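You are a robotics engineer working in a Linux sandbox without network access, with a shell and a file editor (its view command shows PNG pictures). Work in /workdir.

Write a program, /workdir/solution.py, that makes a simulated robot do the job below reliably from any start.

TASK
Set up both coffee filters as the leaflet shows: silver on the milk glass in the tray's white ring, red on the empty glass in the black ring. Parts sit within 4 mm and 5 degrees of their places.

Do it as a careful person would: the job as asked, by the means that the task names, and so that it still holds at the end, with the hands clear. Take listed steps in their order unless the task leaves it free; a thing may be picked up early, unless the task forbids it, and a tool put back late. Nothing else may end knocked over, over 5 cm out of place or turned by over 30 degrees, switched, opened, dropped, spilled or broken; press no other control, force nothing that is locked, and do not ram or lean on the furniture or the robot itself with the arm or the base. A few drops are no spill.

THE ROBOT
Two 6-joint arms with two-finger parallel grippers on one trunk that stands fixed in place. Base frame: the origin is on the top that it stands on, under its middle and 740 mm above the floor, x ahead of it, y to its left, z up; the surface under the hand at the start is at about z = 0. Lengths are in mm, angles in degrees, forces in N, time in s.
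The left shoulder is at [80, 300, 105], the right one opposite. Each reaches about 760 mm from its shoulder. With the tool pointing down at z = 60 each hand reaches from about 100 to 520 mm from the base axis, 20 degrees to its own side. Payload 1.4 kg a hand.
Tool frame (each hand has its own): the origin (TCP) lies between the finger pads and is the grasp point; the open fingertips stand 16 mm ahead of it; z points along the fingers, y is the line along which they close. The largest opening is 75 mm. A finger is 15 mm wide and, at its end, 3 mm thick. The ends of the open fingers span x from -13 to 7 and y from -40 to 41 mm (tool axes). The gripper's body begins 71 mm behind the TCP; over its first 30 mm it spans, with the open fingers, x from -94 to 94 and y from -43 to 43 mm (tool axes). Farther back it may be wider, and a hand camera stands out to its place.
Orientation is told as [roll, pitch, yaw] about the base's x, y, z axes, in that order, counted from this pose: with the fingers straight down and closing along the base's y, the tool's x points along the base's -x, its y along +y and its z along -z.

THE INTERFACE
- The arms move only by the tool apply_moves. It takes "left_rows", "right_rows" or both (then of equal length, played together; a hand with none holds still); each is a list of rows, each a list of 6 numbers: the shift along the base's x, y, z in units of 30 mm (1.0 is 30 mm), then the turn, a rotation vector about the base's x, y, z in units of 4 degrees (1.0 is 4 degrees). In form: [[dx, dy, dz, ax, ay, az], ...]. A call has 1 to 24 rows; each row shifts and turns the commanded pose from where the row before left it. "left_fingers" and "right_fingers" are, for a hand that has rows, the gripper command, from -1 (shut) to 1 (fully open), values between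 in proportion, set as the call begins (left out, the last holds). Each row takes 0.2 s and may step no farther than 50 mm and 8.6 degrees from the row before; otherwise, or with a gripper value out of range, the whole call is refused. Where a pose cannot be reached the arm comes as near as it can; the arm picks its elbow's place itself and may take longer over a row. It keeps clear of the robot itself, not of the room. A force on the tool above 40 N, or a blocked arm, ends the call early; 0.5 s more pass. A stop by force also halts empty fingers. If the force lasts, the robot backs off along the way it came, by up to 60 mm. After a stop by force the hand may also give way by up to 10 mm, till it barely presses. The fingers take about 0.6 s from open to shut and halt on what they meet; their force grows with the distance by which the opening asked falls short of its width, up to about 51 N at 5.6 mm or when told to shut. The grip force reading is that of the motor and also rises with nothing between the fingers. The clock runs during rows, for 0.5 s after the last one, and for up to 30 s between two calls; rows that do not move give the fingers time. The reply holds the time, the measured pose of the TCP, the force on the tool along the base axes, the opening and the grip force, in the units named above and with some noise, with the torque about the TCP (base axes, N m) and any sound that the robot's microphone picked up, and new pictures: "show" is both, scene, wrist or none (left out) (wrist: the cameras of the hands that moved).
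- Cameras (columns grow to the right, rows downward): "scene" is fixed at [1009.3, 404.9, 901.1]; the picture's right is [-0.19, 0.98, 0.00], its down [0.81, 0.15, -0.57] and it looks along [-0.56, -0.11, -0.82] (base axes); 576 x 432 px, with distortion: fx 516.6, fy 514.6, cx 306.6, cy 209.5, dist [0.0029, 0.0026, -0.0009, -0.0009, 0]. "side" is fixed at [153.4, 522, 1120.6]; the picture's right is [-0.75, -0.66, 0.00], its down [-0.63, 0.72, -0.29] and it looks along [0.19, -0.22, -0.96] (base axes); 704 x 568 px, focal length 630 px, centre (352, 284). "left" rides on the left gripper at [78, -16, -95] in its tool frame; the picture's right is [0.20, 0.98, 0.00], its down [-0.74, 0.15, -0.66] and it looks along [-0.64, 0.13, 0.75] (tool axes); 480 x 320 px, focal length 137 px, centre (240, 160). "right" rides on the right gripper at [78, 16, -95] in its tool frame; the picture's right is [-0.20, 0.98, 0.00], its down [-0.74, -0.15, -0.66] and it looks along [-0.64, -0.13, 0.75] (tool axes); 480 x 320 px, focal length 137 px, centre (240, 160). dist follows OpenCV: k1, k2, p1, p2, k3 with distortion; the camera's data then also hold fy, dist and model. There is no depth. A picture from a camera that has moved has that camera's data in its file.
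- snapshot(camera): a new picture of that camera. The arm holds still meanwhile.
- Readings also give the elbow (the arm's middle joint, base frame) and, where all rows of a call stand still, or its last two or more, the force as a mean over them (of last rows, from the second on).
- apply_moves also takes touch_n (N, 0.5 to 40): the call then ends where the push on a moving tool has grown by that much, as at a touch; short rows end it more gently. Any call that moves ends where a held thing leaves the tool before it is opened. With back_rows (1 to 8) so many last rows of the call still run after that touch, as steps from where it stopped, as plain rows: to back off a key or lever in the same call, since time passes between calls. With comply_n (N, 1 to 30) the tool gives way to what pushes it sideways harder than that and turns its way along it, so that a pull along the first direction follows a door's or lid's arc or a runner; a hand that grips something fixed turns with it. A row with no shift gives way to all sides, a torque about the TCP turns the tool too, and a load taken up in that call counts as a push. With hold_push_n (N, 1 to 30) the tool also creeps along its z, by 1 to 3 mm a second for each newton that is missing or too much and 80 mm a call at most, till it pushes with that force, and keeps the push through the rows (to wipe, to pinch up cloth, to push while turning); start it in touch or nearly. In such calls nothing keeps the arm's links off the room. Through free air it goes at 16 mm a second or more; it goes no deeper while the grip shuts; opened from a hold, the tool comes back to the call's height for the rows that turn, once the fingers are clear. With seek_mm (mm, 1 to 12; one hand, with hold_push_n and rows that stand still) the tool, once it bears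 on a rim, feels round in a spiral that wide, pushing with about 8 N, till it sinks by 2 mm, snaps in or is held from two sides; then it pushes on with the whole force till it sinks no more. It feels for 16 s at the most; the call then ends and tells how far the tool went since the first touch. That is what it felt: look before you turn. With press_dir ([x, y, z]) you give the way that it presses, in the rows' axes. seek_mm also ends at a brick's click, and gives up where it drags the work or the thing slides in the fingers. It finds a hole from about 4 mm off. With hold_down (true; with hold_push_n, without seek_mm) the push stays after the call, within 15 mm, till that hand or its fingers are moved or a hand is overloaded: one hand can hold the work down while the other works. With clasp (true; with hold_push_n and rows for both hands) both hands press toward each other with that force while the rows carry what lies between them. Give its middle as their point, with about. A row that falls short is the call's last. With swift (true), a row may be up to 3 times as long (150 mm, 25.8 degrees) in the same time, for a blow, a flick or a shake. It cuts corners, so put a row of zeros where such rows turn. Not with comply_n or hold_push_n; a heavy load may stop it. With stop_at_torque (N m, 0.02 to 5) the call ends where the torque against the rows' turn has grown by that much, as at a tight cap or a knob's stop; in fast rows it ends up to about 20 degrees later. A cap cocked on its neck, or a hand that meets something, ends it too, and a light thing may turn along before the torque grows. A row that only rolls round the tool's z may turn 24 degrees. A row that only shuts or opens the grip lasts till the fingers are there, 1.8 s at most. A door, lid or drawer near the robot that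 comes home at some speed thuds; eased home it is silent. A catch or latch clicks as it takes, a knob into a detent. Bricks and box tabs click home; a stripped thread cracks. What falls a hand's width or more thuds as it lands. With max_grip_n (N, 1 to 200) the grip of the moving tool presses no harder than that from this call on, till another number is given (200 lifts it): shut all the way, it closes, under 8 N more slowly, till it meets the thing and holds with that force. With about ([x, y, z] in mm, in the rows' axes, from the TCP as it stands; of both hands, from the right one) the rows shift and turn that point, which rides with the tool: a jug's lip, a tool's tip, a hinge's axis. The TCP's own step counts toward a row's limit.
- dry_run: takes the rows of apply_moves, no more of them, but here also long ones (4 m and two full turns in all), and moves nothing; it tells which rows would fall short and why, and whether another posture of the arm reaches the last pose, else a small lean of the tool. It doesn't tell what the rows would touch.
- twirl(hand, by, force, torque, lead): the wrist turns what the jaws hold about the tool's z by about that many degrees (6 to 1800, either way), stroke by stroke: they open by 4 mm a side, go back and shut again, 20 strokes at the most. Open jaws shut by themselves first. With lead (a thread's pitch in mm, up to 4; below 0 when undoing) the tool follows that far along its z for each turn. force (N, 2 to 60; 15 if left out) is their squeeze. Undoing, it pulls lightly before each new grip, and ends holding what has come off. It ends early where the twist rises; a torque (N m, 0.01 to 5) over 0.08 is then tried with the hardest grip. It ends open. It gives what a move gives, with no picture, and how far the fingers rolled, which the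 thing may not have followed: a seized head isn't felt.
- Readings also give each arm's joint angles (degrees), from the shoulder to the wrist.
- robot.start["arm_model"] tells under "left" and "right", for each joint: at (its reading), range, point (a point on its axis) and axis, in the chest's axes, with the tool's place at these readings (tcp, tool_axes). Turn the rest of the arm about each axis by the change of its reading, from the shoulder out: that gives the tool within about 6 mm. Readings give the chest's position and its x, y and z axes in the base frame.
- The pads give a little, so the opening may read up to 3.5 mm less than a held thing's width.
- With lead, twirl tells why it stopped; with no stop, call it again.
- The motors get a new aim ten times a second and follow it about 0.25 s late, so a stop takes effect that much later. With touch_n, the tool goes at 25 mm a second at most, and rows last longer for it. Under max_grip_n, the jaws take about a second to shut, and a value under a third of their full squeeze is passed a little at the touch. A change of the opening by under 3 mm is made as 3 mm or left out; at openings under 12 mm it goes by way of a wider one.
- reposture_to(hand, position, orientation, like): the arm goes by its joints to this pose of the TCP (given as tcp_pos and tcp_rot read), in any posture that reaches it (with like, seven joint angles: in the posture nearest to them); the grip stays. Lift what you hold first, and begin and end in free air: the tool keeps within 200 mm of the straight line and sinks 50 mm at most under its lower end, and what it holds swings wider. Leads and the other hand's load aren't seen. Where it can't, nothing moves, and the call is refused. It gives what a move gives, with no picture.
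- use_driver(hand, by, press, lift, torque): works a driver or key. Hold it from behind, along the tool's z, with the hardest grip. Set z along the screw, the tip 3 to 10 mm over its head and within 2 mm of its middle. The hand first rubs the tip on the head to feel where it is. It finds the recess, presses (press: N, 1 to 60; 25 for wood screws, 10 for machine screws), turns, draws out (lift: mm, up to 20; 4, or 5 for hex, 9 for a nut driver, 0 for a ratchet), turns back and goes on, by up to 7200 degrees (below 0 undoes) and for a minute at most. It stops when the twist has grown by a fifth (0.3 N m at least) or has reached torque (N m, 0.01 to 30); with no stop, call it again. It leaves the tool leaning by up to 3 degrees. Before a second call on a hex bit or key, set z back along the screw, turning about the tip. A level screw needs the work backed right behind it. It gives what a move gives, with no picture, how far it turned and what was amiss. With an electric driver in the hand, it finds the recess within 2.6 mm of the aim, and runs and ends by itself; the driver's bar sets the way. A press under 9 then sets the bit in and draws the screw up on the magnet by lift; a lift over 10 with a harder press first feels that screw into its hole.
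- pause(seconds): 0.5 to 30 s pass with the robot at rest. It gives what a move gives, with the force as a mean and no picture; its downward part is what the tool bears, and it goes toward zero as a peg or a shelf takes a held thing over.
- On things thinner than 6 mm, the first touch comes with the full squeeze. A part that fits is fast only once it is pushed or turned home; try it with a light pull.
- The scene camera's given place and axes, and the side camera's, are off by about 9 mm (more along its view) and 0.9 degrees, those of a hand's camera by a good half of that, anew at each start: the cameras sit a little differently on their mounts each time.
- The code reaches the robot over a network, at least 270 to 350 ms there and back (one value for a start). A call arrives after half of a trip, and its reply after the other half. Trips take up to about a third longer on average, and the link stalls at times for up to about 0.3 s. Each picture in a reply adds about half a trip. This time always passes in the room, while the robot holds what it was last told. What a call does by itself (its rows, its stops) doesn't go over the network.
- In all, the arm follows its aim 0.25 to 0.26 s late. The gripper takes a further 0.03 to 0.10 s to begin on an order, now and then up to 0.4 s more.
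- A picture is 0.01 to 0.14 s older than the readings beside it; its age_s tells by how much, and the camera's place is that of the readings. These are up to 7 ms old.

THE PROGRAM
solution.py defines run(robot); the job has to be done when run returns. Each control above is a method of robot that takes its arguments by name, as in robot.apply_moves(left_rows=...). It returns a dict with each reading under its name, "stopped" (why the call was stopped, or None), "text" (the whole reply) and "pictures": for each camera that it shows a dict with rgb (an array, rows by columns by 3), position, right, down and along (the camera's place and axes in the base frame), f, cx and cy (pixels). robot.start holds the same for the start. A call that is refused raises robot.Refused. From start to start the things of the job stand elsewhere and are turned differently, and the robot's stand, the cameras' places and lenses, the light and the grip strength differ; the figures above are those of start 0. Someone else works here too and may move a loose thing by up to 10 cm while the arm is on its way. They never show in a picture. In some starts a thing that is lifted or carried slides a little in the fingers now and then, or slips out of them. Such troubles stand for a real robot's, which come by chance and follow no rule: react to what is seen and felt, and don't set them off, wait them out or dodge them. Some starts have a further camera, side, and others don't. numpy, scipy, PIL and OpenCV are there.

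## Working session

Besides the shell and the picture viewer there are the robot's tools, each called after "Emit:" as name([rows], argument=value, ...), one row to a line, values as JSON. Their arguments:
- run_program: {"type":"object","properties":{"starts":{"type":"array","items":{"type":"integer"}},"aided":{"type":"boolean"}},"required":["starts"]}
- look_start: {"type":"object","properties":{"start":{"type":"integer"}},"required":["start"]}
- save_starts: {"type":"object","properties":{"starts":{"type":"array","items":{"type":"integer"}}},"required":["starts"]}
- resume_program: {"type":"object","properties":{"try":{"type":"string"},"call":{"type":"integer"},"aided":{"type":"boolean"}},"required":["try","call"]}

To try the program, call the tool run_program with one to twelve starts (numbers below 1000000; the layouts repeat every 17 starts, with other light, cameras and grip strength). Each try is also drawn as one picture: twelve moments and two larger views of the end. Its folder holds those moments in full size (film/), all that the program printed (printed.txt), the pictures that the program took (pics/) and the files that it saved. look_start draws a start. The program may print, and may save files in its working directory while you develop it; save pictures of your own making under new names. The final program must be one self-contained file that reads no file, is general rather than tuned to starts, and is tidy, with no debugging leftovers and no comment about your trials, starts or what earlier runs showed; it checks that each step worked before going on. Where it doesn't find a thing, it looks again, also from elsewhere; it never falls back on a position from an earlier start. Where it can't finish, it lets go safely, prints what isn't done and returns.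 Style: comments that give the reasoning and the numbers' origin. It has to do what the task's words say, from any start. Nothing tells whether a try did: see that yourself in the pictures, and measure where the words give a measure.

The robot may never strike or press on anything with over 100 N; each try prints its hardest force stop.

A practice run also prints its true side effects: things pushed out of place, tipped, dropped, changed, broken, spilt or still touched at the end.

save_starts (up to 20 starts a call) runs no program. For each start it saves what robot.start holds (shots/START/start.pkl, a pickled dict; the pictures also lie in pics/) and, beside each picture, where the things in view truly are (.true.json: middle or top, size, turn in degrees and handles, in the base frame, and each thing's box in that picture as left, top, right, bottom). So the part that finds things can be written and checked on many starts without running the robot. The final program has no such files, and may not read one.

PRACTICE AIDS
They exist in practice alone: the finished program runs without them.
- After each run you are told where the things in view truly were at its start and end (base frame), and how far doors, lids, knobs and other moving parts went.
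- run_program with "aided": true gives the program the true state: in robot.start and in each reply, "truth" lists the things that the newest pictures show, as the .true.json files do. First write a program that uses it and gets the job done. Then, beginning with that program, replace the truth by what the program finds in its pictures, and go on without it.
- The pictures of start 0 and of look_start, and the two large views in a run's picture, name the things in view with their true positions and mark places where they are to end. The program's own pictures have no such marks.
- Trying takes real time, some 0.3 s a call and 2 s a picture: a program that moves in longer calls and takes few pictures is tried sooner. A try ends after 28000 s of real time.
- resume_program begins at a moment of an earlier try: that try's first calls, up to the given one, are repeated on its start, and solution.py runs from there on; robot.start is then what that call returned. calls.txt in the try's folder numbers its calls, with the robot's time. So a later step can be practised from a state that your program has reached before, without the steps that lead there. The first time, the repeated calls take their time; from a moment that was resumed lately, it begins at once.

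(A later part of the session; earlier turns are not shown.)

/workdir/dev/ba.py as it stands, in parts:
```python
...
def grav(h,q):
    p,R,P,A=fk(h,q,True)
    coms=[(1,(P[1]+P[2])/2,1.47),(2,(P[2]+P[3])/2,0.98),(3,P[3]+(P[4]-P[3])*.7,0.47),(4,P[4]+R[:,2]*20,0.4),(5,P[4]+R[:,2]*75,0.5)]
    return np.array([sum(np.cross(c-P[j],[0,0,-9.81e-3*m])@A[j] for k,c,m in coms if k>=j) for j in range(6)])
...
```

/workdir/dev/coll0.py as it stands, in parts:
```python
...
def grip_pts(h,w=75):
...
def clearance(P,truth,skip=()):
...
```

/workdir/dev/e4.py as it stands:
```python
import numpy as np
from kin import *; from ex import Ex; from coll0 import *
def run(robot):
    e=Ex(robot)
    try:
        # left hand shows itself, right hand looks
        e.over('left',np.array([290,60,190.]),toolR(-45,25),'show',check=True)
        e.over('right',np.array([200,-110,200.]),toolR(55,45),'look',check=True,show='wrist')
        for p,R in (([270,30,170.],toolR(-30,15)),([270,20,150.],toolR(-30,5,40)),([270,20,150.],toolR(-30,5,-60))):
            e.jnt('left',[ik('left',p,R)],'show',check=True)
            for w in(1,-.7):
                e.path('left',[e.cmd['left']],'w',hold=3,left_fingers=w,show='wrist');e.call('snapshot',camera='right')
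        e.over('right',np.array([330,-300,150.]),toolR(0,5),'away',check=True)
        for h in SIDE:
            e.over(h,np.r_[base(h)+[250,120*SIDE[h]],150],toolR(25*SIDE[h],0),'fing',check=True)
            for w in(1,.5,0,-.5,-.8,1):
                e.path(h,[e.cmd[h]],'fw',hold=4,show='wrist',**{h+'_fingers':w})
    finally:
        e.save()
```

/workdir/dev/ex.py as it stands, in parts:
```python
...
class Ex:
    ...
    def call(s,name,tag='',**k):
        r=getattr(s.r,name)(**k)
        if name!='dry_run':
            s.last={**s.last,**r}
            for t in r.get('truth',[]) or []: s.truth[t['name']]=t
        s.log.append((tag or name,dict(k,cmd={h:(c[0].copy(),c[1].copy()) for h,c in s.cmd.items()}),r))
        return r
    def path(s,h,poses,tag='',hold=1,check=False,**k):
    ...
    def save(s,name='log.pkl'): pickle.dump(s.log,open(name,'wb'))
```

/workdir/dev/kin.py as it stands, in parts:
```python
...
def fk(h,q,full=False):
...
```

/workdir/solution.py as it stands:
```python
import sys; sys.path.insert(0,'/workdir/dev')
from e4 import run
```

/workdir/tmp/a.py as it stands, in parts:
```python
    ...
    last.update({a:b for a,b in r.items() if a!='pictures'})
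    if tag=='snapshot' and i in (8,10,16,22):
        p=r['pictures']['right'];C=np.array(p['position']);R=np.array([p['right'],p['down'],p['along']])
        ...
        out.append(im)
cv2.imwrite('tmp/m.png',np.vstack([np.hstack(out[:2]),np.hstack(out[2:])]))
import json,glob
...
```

View /workdir/tmp/m.png

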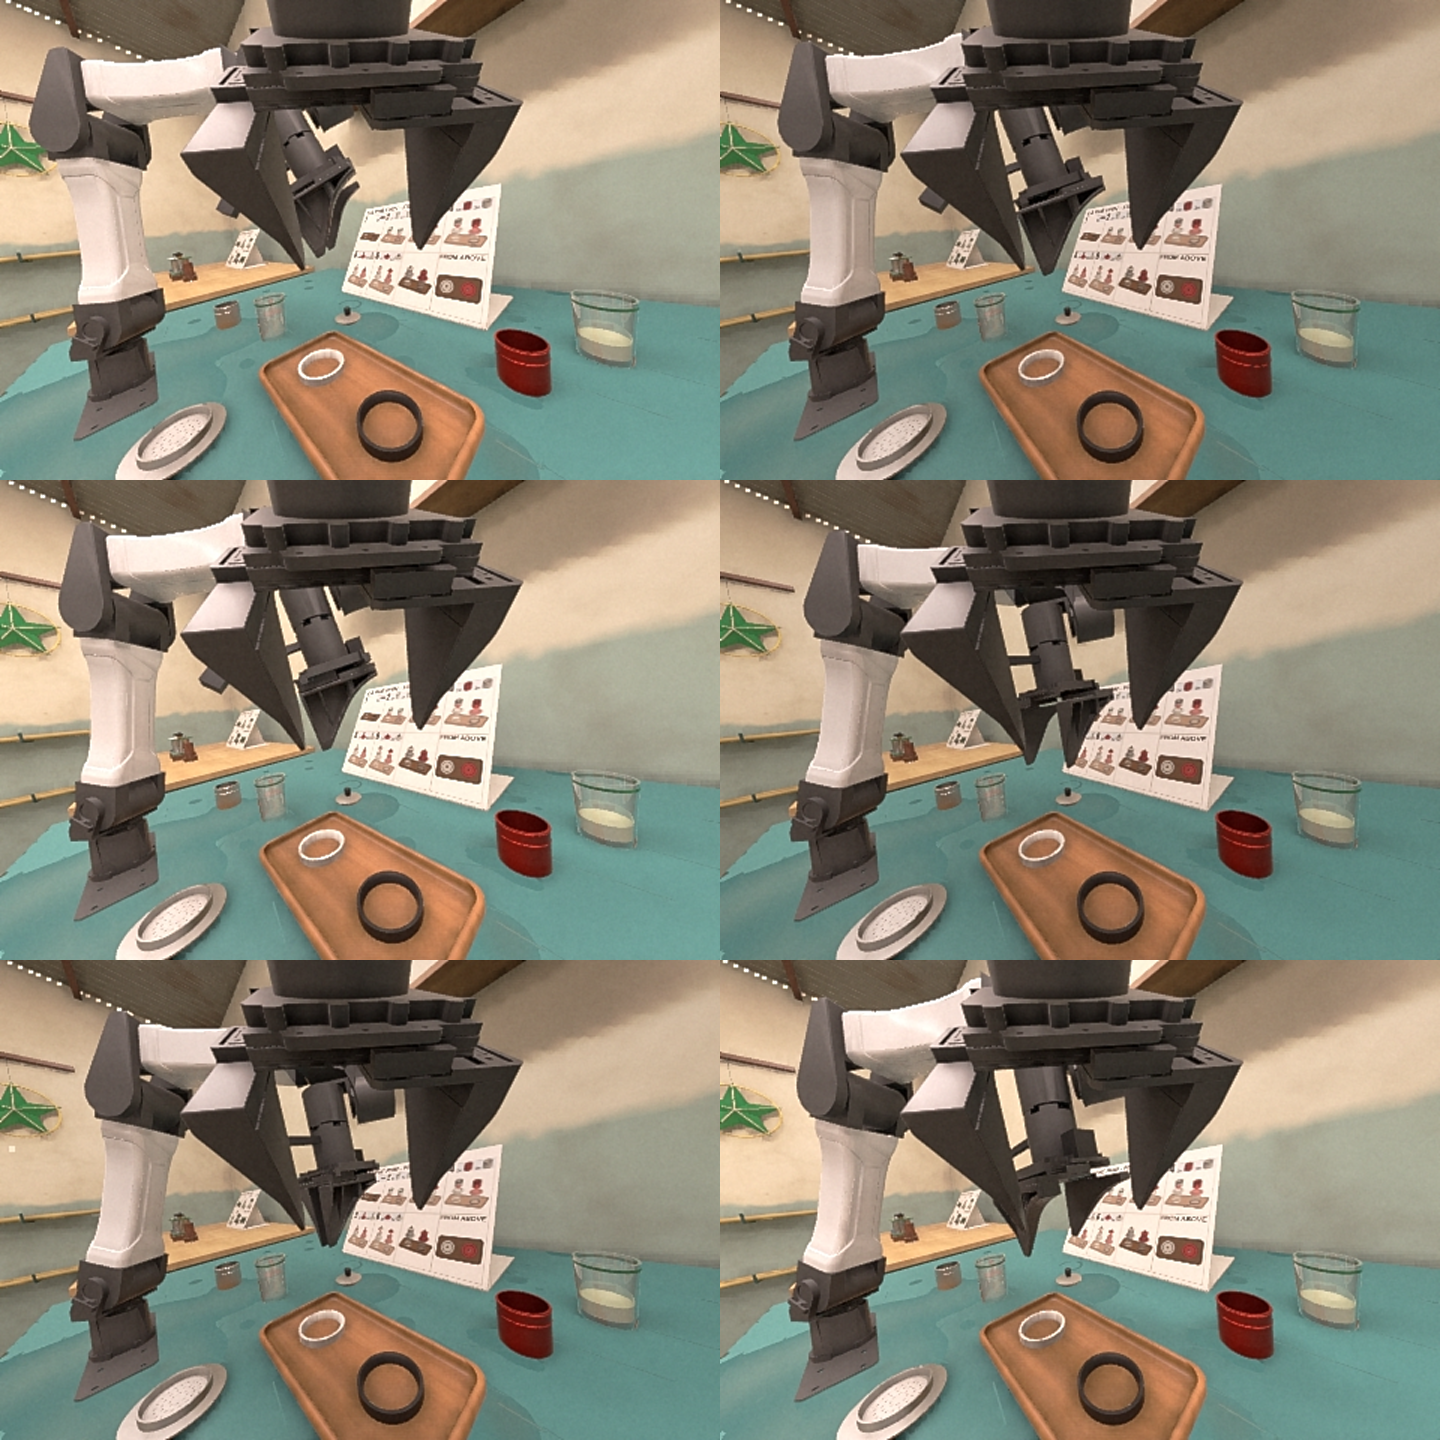

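View /workdir/tmp/m1.png

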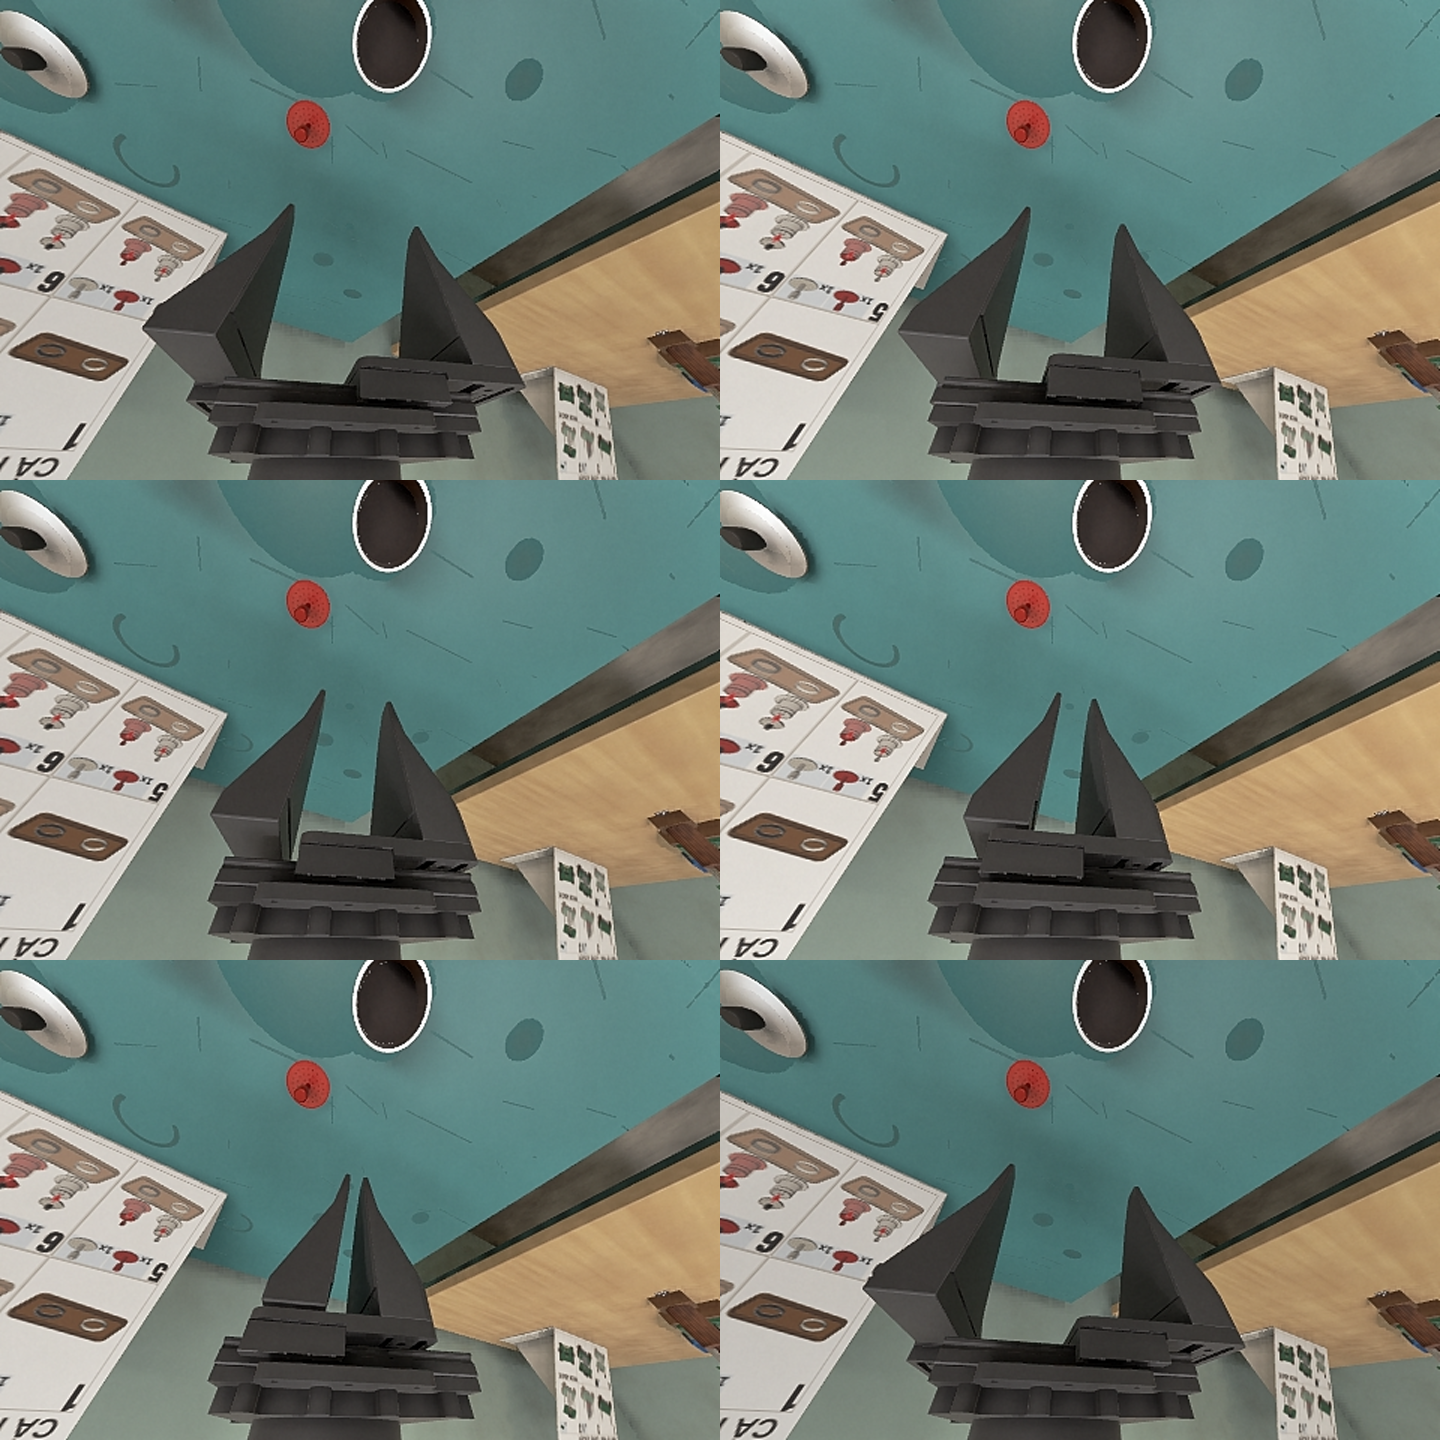

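```bash
cd /workdir; sed -i "s/if tag=='snapshot' and i in (8,10,16,22):/if tag=='snapshot' and len(out)<2:/; s/np.vstack(\[np.hstack(out\[:2\]),np.hstack(out\[2:\])\])/np.hstack(out)/" tmp/a.py; python3 tmp/a.py
```

```text
5 [   6. -282.  -40.] 75.0
7 [   5. -281.  -41.] 11.4
0 [603.   7. 133.] [420.0, 193.0, 265.0] -132.0
1 [552. -86. 133.] [420.0, 193.0, 265.0] -127.0
2 [682.  18. 133.] [420.0, 193.0, 265.0] -47.0
4 [564.  37. 133.] [420.0, 193.0, 265.0] -51.0
5 [584. -27. 133.] [420.0, 193.0, 265.0] -35.0
6 [610. 101. 133.] [420.0, 193.0, 265.0] -94.0
7 [618. 235. 133.] [420.0, 193.0, 265.0] -87.0
8 [652. -44. 133.] [420.0, 193.0, 265.0] -129.0
9 [645. -60. 133.] [420.0, 193.0, 265.0] -91.0
10 [673. -76. 133.] [420.0, 193.0, 265.0] -41.0
11 [602.  10. 133.] [420.0, 193.0, 265.0] -54.0
13 [ 630. -227.  133.] [420.0, 193.0, 265.0] -93.0
14 [628.  -8. 133.] [420.0, 193.0, 265.0] -83.0
15 [487. -41. 133.] [420.0, 193.0, 265.0] -44.0
16 [616. 148. 133.] [420.0, 193.0, 265.0] -95.0
```

View /workdir/tmp/m.png

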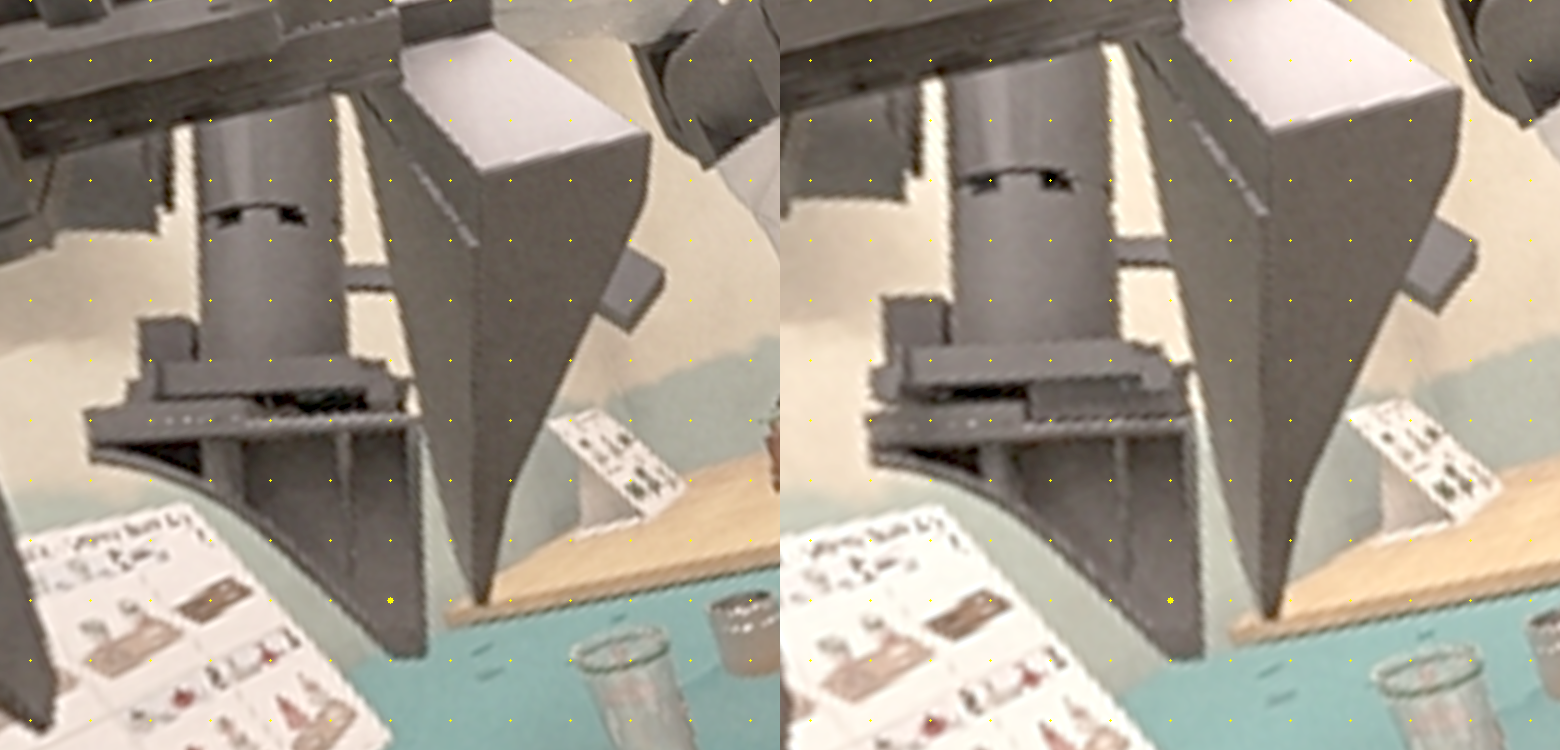

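View /workdir/tmp/m1.png

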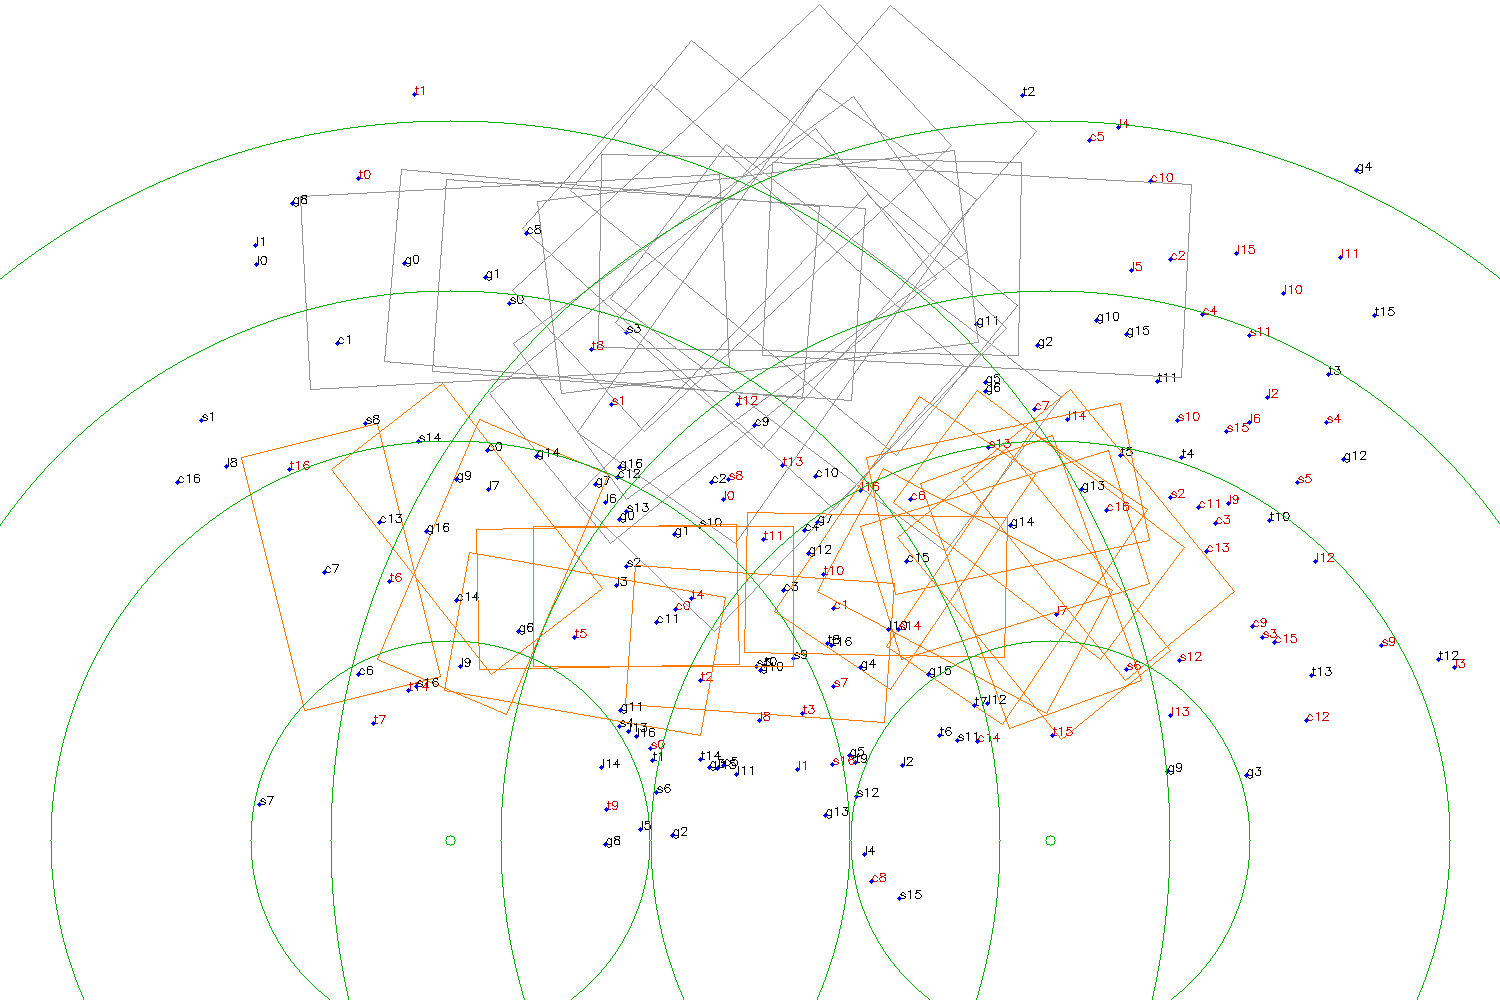

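```bash
cd /workdir
python3 - <<'E'
import cv2,numpy as np
r=[]
for s in(3,12,15):
    a=cv2.imread(f'shots/{s}/pics/000_scene.png');b=cv2.imread(f'shots/{s}/pics/000_side.png')
    r.append(np.vstack([cv2.resize(a,(480,360)),cv2.resize(b,(480,387))]))
cv2.imwrite('tmp/m.png',np.hstack(r))
E
```

```text
(no output)
```

View /workdir/tmp/m.png

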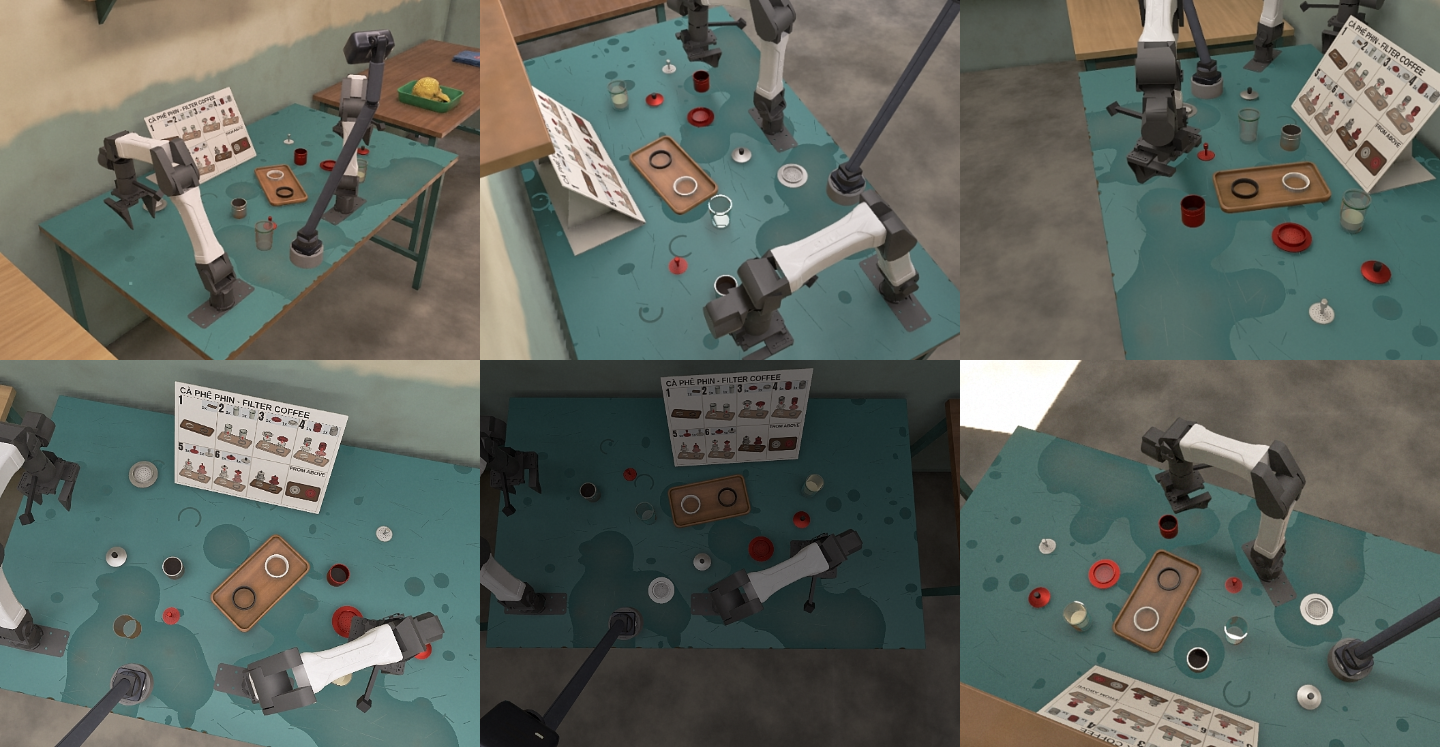

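```bash
cd /workdir; mkdir -p src; cat > src/a_kin.py <<'E'
"""Sets up two Vietnamese coffee filters on their glasses, guided by the hand cameras."""
import cv2
import numpy as np
from scipy.optimize import linear_sum_assignment
from scipy.spatial.transform import Rotation

# ---------------------------------------------------------------------------------------
# The arms.  Lengths are in mm and angles in degrees; link lengths are those of arm_model.
# ---------------------------------------------------------------------------------------
SIDE = {'left': 1, 'right': -1}
LIMITS = np.array([[-145, 170], [-85, 115], [22, 172], [-85, 85], [5, 175], [-114, 114]])
UPPER_ARM, FOREARM = 264.0, np.array([245.0, 0, 60])
WRIST, HAND = np.array([0, 0, -74.0]), np.array([-44, 0, -166.3])
DOWN = np.diag([-1.0, 1, -1])           # the tool's axes with the fingers straight down
UP = np.array([0.0, 0, 1])


def turn(axis, angle):
    """Rotation matrices about x, y or z (0, 1, 2) for any array of angles."""
    angle = np.radians(angle)
    i, j = (axis + 1) % 3, (axis + 2) % 3
    m = np.zeros(np.shape(angle) + (3, 3))
    m[..., axis, axis] = 1
    m[..., i, i] = m[..., j, j] = np.cos(angle)
    m[..., j, i] = np.sin(angle)
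    m[..., i, j] = -np.sin(angle)
    return m


def twist(vector):
    return Rotation.from_rotvec(vector, degrees=True).as_matrix()


def apply(matrix, vector):
    return (matrix @ np.asarray(vector, float)[..., None])[..., 0]


def norm(vector):
    return np.linalg.norm(vector, axis=-1)


def unit(vector):
    return vector / np.maximum(norm(vector), 1e-9)[..., None]


def bearing(vector):
    return np.degrees(np.arctan2(vector[..., 1], vector[..., 0]))


def attitude(heading, tilt, roll=0.0):
    """Tool axes with the fingers raised by tilt from straight down, toward heading."""
    return turn(2, heading) @ turn(1, -np.asarray(tilt)) @ turn(2, roll) @ DOWN


def foot(side):
    return np.array([60.0, 300.0 * side, 0.0])


def forward(side, q):
    """TCP, tool axes, and a point on and the direction of each joint's axis."""
    q = np.moveaxis(np.asarray(q, float), -1, 0)
    swing = turn(2, -side * q[0])
    shoulder = foot(side) + swing @ [20, 0, 105]
    elbow = shoulder + swing @ turn(1, q[1]) @ [0, 0, UPPER_ARM]
    wrist = elbow + swing @ turn(1, q[1] + q[2] - 90) @ FOREARM
    pitch = swing @ turn(1, q[1] + q[2] + q[3] - 180)
    knuckle = wrist + pitch @ WRIST
    hand = pitch @ turn(0, side * (q[4] - 90)) @ turn(2, side * q[5])
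    across = swing[..., 1]
    points = np.stack([0 * elbow + foot(side), shoulder, elbow, wrist, knuckle, knuckle], -2)
    axes = np.stack([-side * swing[..., 2], across, across, across,
                     side * pitch[..., 0], side * hand[..., 2]], -2)
    return knuckle + hand @ HAND, hand @ DOWN, points, axes


def inverse(side, position, axes):
    """Joint angles (elbow up) for a tool pose; NaN where the arm is too short."""
    hand = axes @ DOWN
    knuckle = position - hand @ HAND - foot(side)
    swing = bearing(knuckle)
    m = turn(2, -swing) @ hand
    pitch = np.arctan2(m[..., 0, 2], m[..., 2, 2])
    out = norm(knuckle[..., :2]) - 20 - WRIST[2] * np.sin(pitch)
    up = knuckle[..., 2] - 105 - WRIST[2] * np.cos(pitch)
    fore = norm(FOREARM)
    cosine = (out ** 2 + up ** 2 - UPPER_ARM ** 2 - fore ** 2) / (2 * UPPER_ARM * fore)
    bend = np.arccos(np.where(np.abs(cosine) < 1, cosine, np.nan))
    lift = np.arctan2(out, up) - np.arctan2(fore * np.sin(bend), UPPER_ARM + fore * cosine)
    elbow = bend + np.arctan2(FOREARM[2], FOREARM[0])
    return np.degrees(np.stack([
        -side * np.radians(swing), lift, elbow, pitch + np.pi - lift - elbow,
        np.pi / 2 - side * np.arcsin(np.clip(m[..., 1, 2], -1, 1)),
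        side * np.arctan2(m[..., 1, 0], m[..., 1, 1])], -1))


def in_range(q):
    return np.all((q > LIMITS[:, 0]) & (q < LIMITS[:, 1]), axis=-1)


def gravity_load(side, q):
    """Torque of the links' weights about each joint (N m), from rough link masses (kg)."""
    _, tool, points, axes = forward(side, q)
    p = np.moveaxis(points, -2, 0)
    links = [((p[1] + p[2]) / 2, 1.47), ((p[2] + p[3]) / 2, 0.98), (0.3 * p[3] + 0.7 * p[4], 0.47),
             (p[4] + 20 * tool[..., 2], 0.4), (p[4] + 75 * tool[..., 2], 0.5)]
    load = np.zeros(np.shape(q))
    for last, (centre, mass) in enumerate(links, 1):
        torque = np.cross(centre[..., None, :] - points, [0, 0, -9.81e-3 * mass])
        load[..., :last + 1] += (torque * axes).sum(-1)[..., :last + 1]
    return load


# The readings come from the motors, so the true pose differs from them.  The difference is
# described by the numbers below, which are fitted to the pictures while the job is done.
# Each row: what it is, its usual value and its spread, both measured on this kind of arm.
OFFSET, SHIFT, LEAN = slice(0, 6), slice(6, 9), slice(9, 12)
CAMERA_SHIFT, CAMERA_TURN, SAG, PLAY = slice(12, 15), slice(15, 18), slice(18, 24), slice(24, 30)
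USUAL, SPREAD = np.hstack([
    [[0] * 6, [0.5, 0.6, 0.6, 3, 2.5, 2.5]],                            # zero of each joint
    [[0] * 3, [15] * 3],                                                # place of the foot
    [[0, -0.9, 0], [0.4, 0.4, 0.3]],                                    # lean of the foot
    [[0] * 3, [4] * 3],                                                 # camera on its mount
    [[0] * 3, [0.4] * 3],
    [[0, 0.05, 0.04, 0.4, 0.3, 0], [0.001, 0.03, 0.03, 0.2, 0.2, 0.001]],   # degrees per N m
    [[0.15, 0.03, 0.02, 0.02, 0.06, 0.07], [0.07, 0.03, 0.03, 0.04, 0.05, 0.05]]])  # gear play
E
cat > dev/s1.py <<'E'
import sys; sys.path.insert(0,'/workdir/src')
import pickle
from a_kin import *
import kin as K, ex
A=[(0,205,150,70,0),(0,230,150,35,-50),(0,205,150,0,0),(0,230,150,-20,50),(0,230,150,-45,-50),(0,205,150,-72,0)]
B=[(25,290,232,-70,0),(25,290,232,-38,12),(25,290,232,-6,-12),(25,290,232,26,12),(25,290,232,58,0)]
C=[(30,480,200,42,0),(30,480,200,15,0),(30,480,200,-10,0)]
def q_of(h,t,r,z,az,off):
    s=SIDE[h]; p=foot(s)+turn(2,s*az)@[r,0,z]
    return inverse(s,p,attitude(s*(az+off),t))
def run(robot):
    from coll0 import grip_pts,clearance
    e=ex.Ex(robot); T=dict(e.truth)
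    T.setdefault('leaflet',dict(centre=[620,0,133],size=[420,193,265],yaw=-90,foot_top_z=[0,265]))
    T={'leaflet':T['leaflet']}
    try:
        for h in SIDE:
            e.jnt(h,[q_of(h,0,205,150,0,0),q_of(h,10,260,175,75,0)],'park',hold=2,check=True,**{h+'_fingers':-.8})
        for h in SIDE:
            for v in A+B: e.jnt(h,[q_of(h,*v)],'view',hold=2,check=True,show='wrist')
            for v in C:
                q=q_of(h,*v);p,R=K.fk(h,q)
                if clearance(grip_pts(h,8)@R.T+p,T)>20: e.jnt(h,[q_of(h,25,290,232,v[3],0),q],'view',hold=2,check=True,show='wrist'); e.jnt(h,[q_of(h,25,290,232,v[3],0)],'back')
            e.jnt(h,[q_of(h,10,260,175,75,0)],'park',hold=2,check=True)
        for c in('scene','side'):
            if c in robot.start['pictures']: e.call('snapshot',camera=c)
    finally: e.save()
if __name__=='__main__':
    for v in A+B+C+[(10,260,175,75,0)]:
        q=q_of('left',*v);print(v,q.round(),in_range(q),np.abs(K.fk('left',q)[0]-forward(1,q)[0]).max().round(6))
    import ba
    print(gravity_load(1,q),ba.grav('left',q))
E
cd tmp; python3 - <<'E'
import sys,runpy; sys.path.insert(0,'/workdir/dev'); runpy.run_path('/workdir/dev/s1.py',run_name='__main__')
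E
cd ..; printf "import sys\nsys.path.insert(0,'/workdir/dev')\nfrom s1 import run\n" > solution.py; df -h /workdir | tail -1
```

```text
(0, 205, 150, 70, 0) [-70.  -5. 104.  81.  90.  -0.] True 0.0
(0, 230, 150, 35, -50) [-28.  -2. 101.  81.  90. -43.] True 0.0
(0, 205, 150, 0, 0) [ -0.  -5. 104.  81.  90.   0.] True 0.0
(0, 230, 150, -20, 50) [ 13.  -2. 101.  81.  90.  43.] True 0.0
(0, 230, 150, -45, -50) [ 52.  -2. 101.  81.  90. -43.] True 0.0
(0, 205, 150, -72, 0) [ 72.  -5. 104.  81.  90.  -0.] True 0.0
(25, 290, 232, -70, 0) [70. -5. 85. 75. 90.  0.] True 0.0
(25, 290, 232, -38, 12) [39. -5. 85. 75. 96. 12.] True 0.0
(25, 290, 232, -6, -12) [  5.  -5.  85.  75.  84. -12.] True 0.0
(25, 290, 232, 26, 12) [-25.  -5.  85.  75.  96.  12.] True 0.0
(25, 290, 232, 58, 0) [-58.  -5.  85.  75.  90.   0.] True 0.0
(30, 480, 200, 42, 0) [-42.  35.  44.  72.  90.   0.] True 0.0
(30, 480, 200, 15, 0) [-15.  35.  44.  72.  90.  -0.] True 0.0
(30, 480, 200, -10, 0) [10. 35. 44. 72. 90. -0.] True 0.0
(10, 260, 175, 75, 0) [-75.  -1.  93.  78.  90.  -0.] True 0.0
[ 0.00000000e+00  4.57406639e+00  4.74233677e+00  2.32434209e-01
  1.04083409e-17 -5.63785130e-18] [ 0.00000000e+00  4.57406639e+00  4.74233677e+00  2.32434209e-01
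  7.59352414e-18 -5.38101178e-18]
/dev/vda        252G  3.7G   78G   5% /
```

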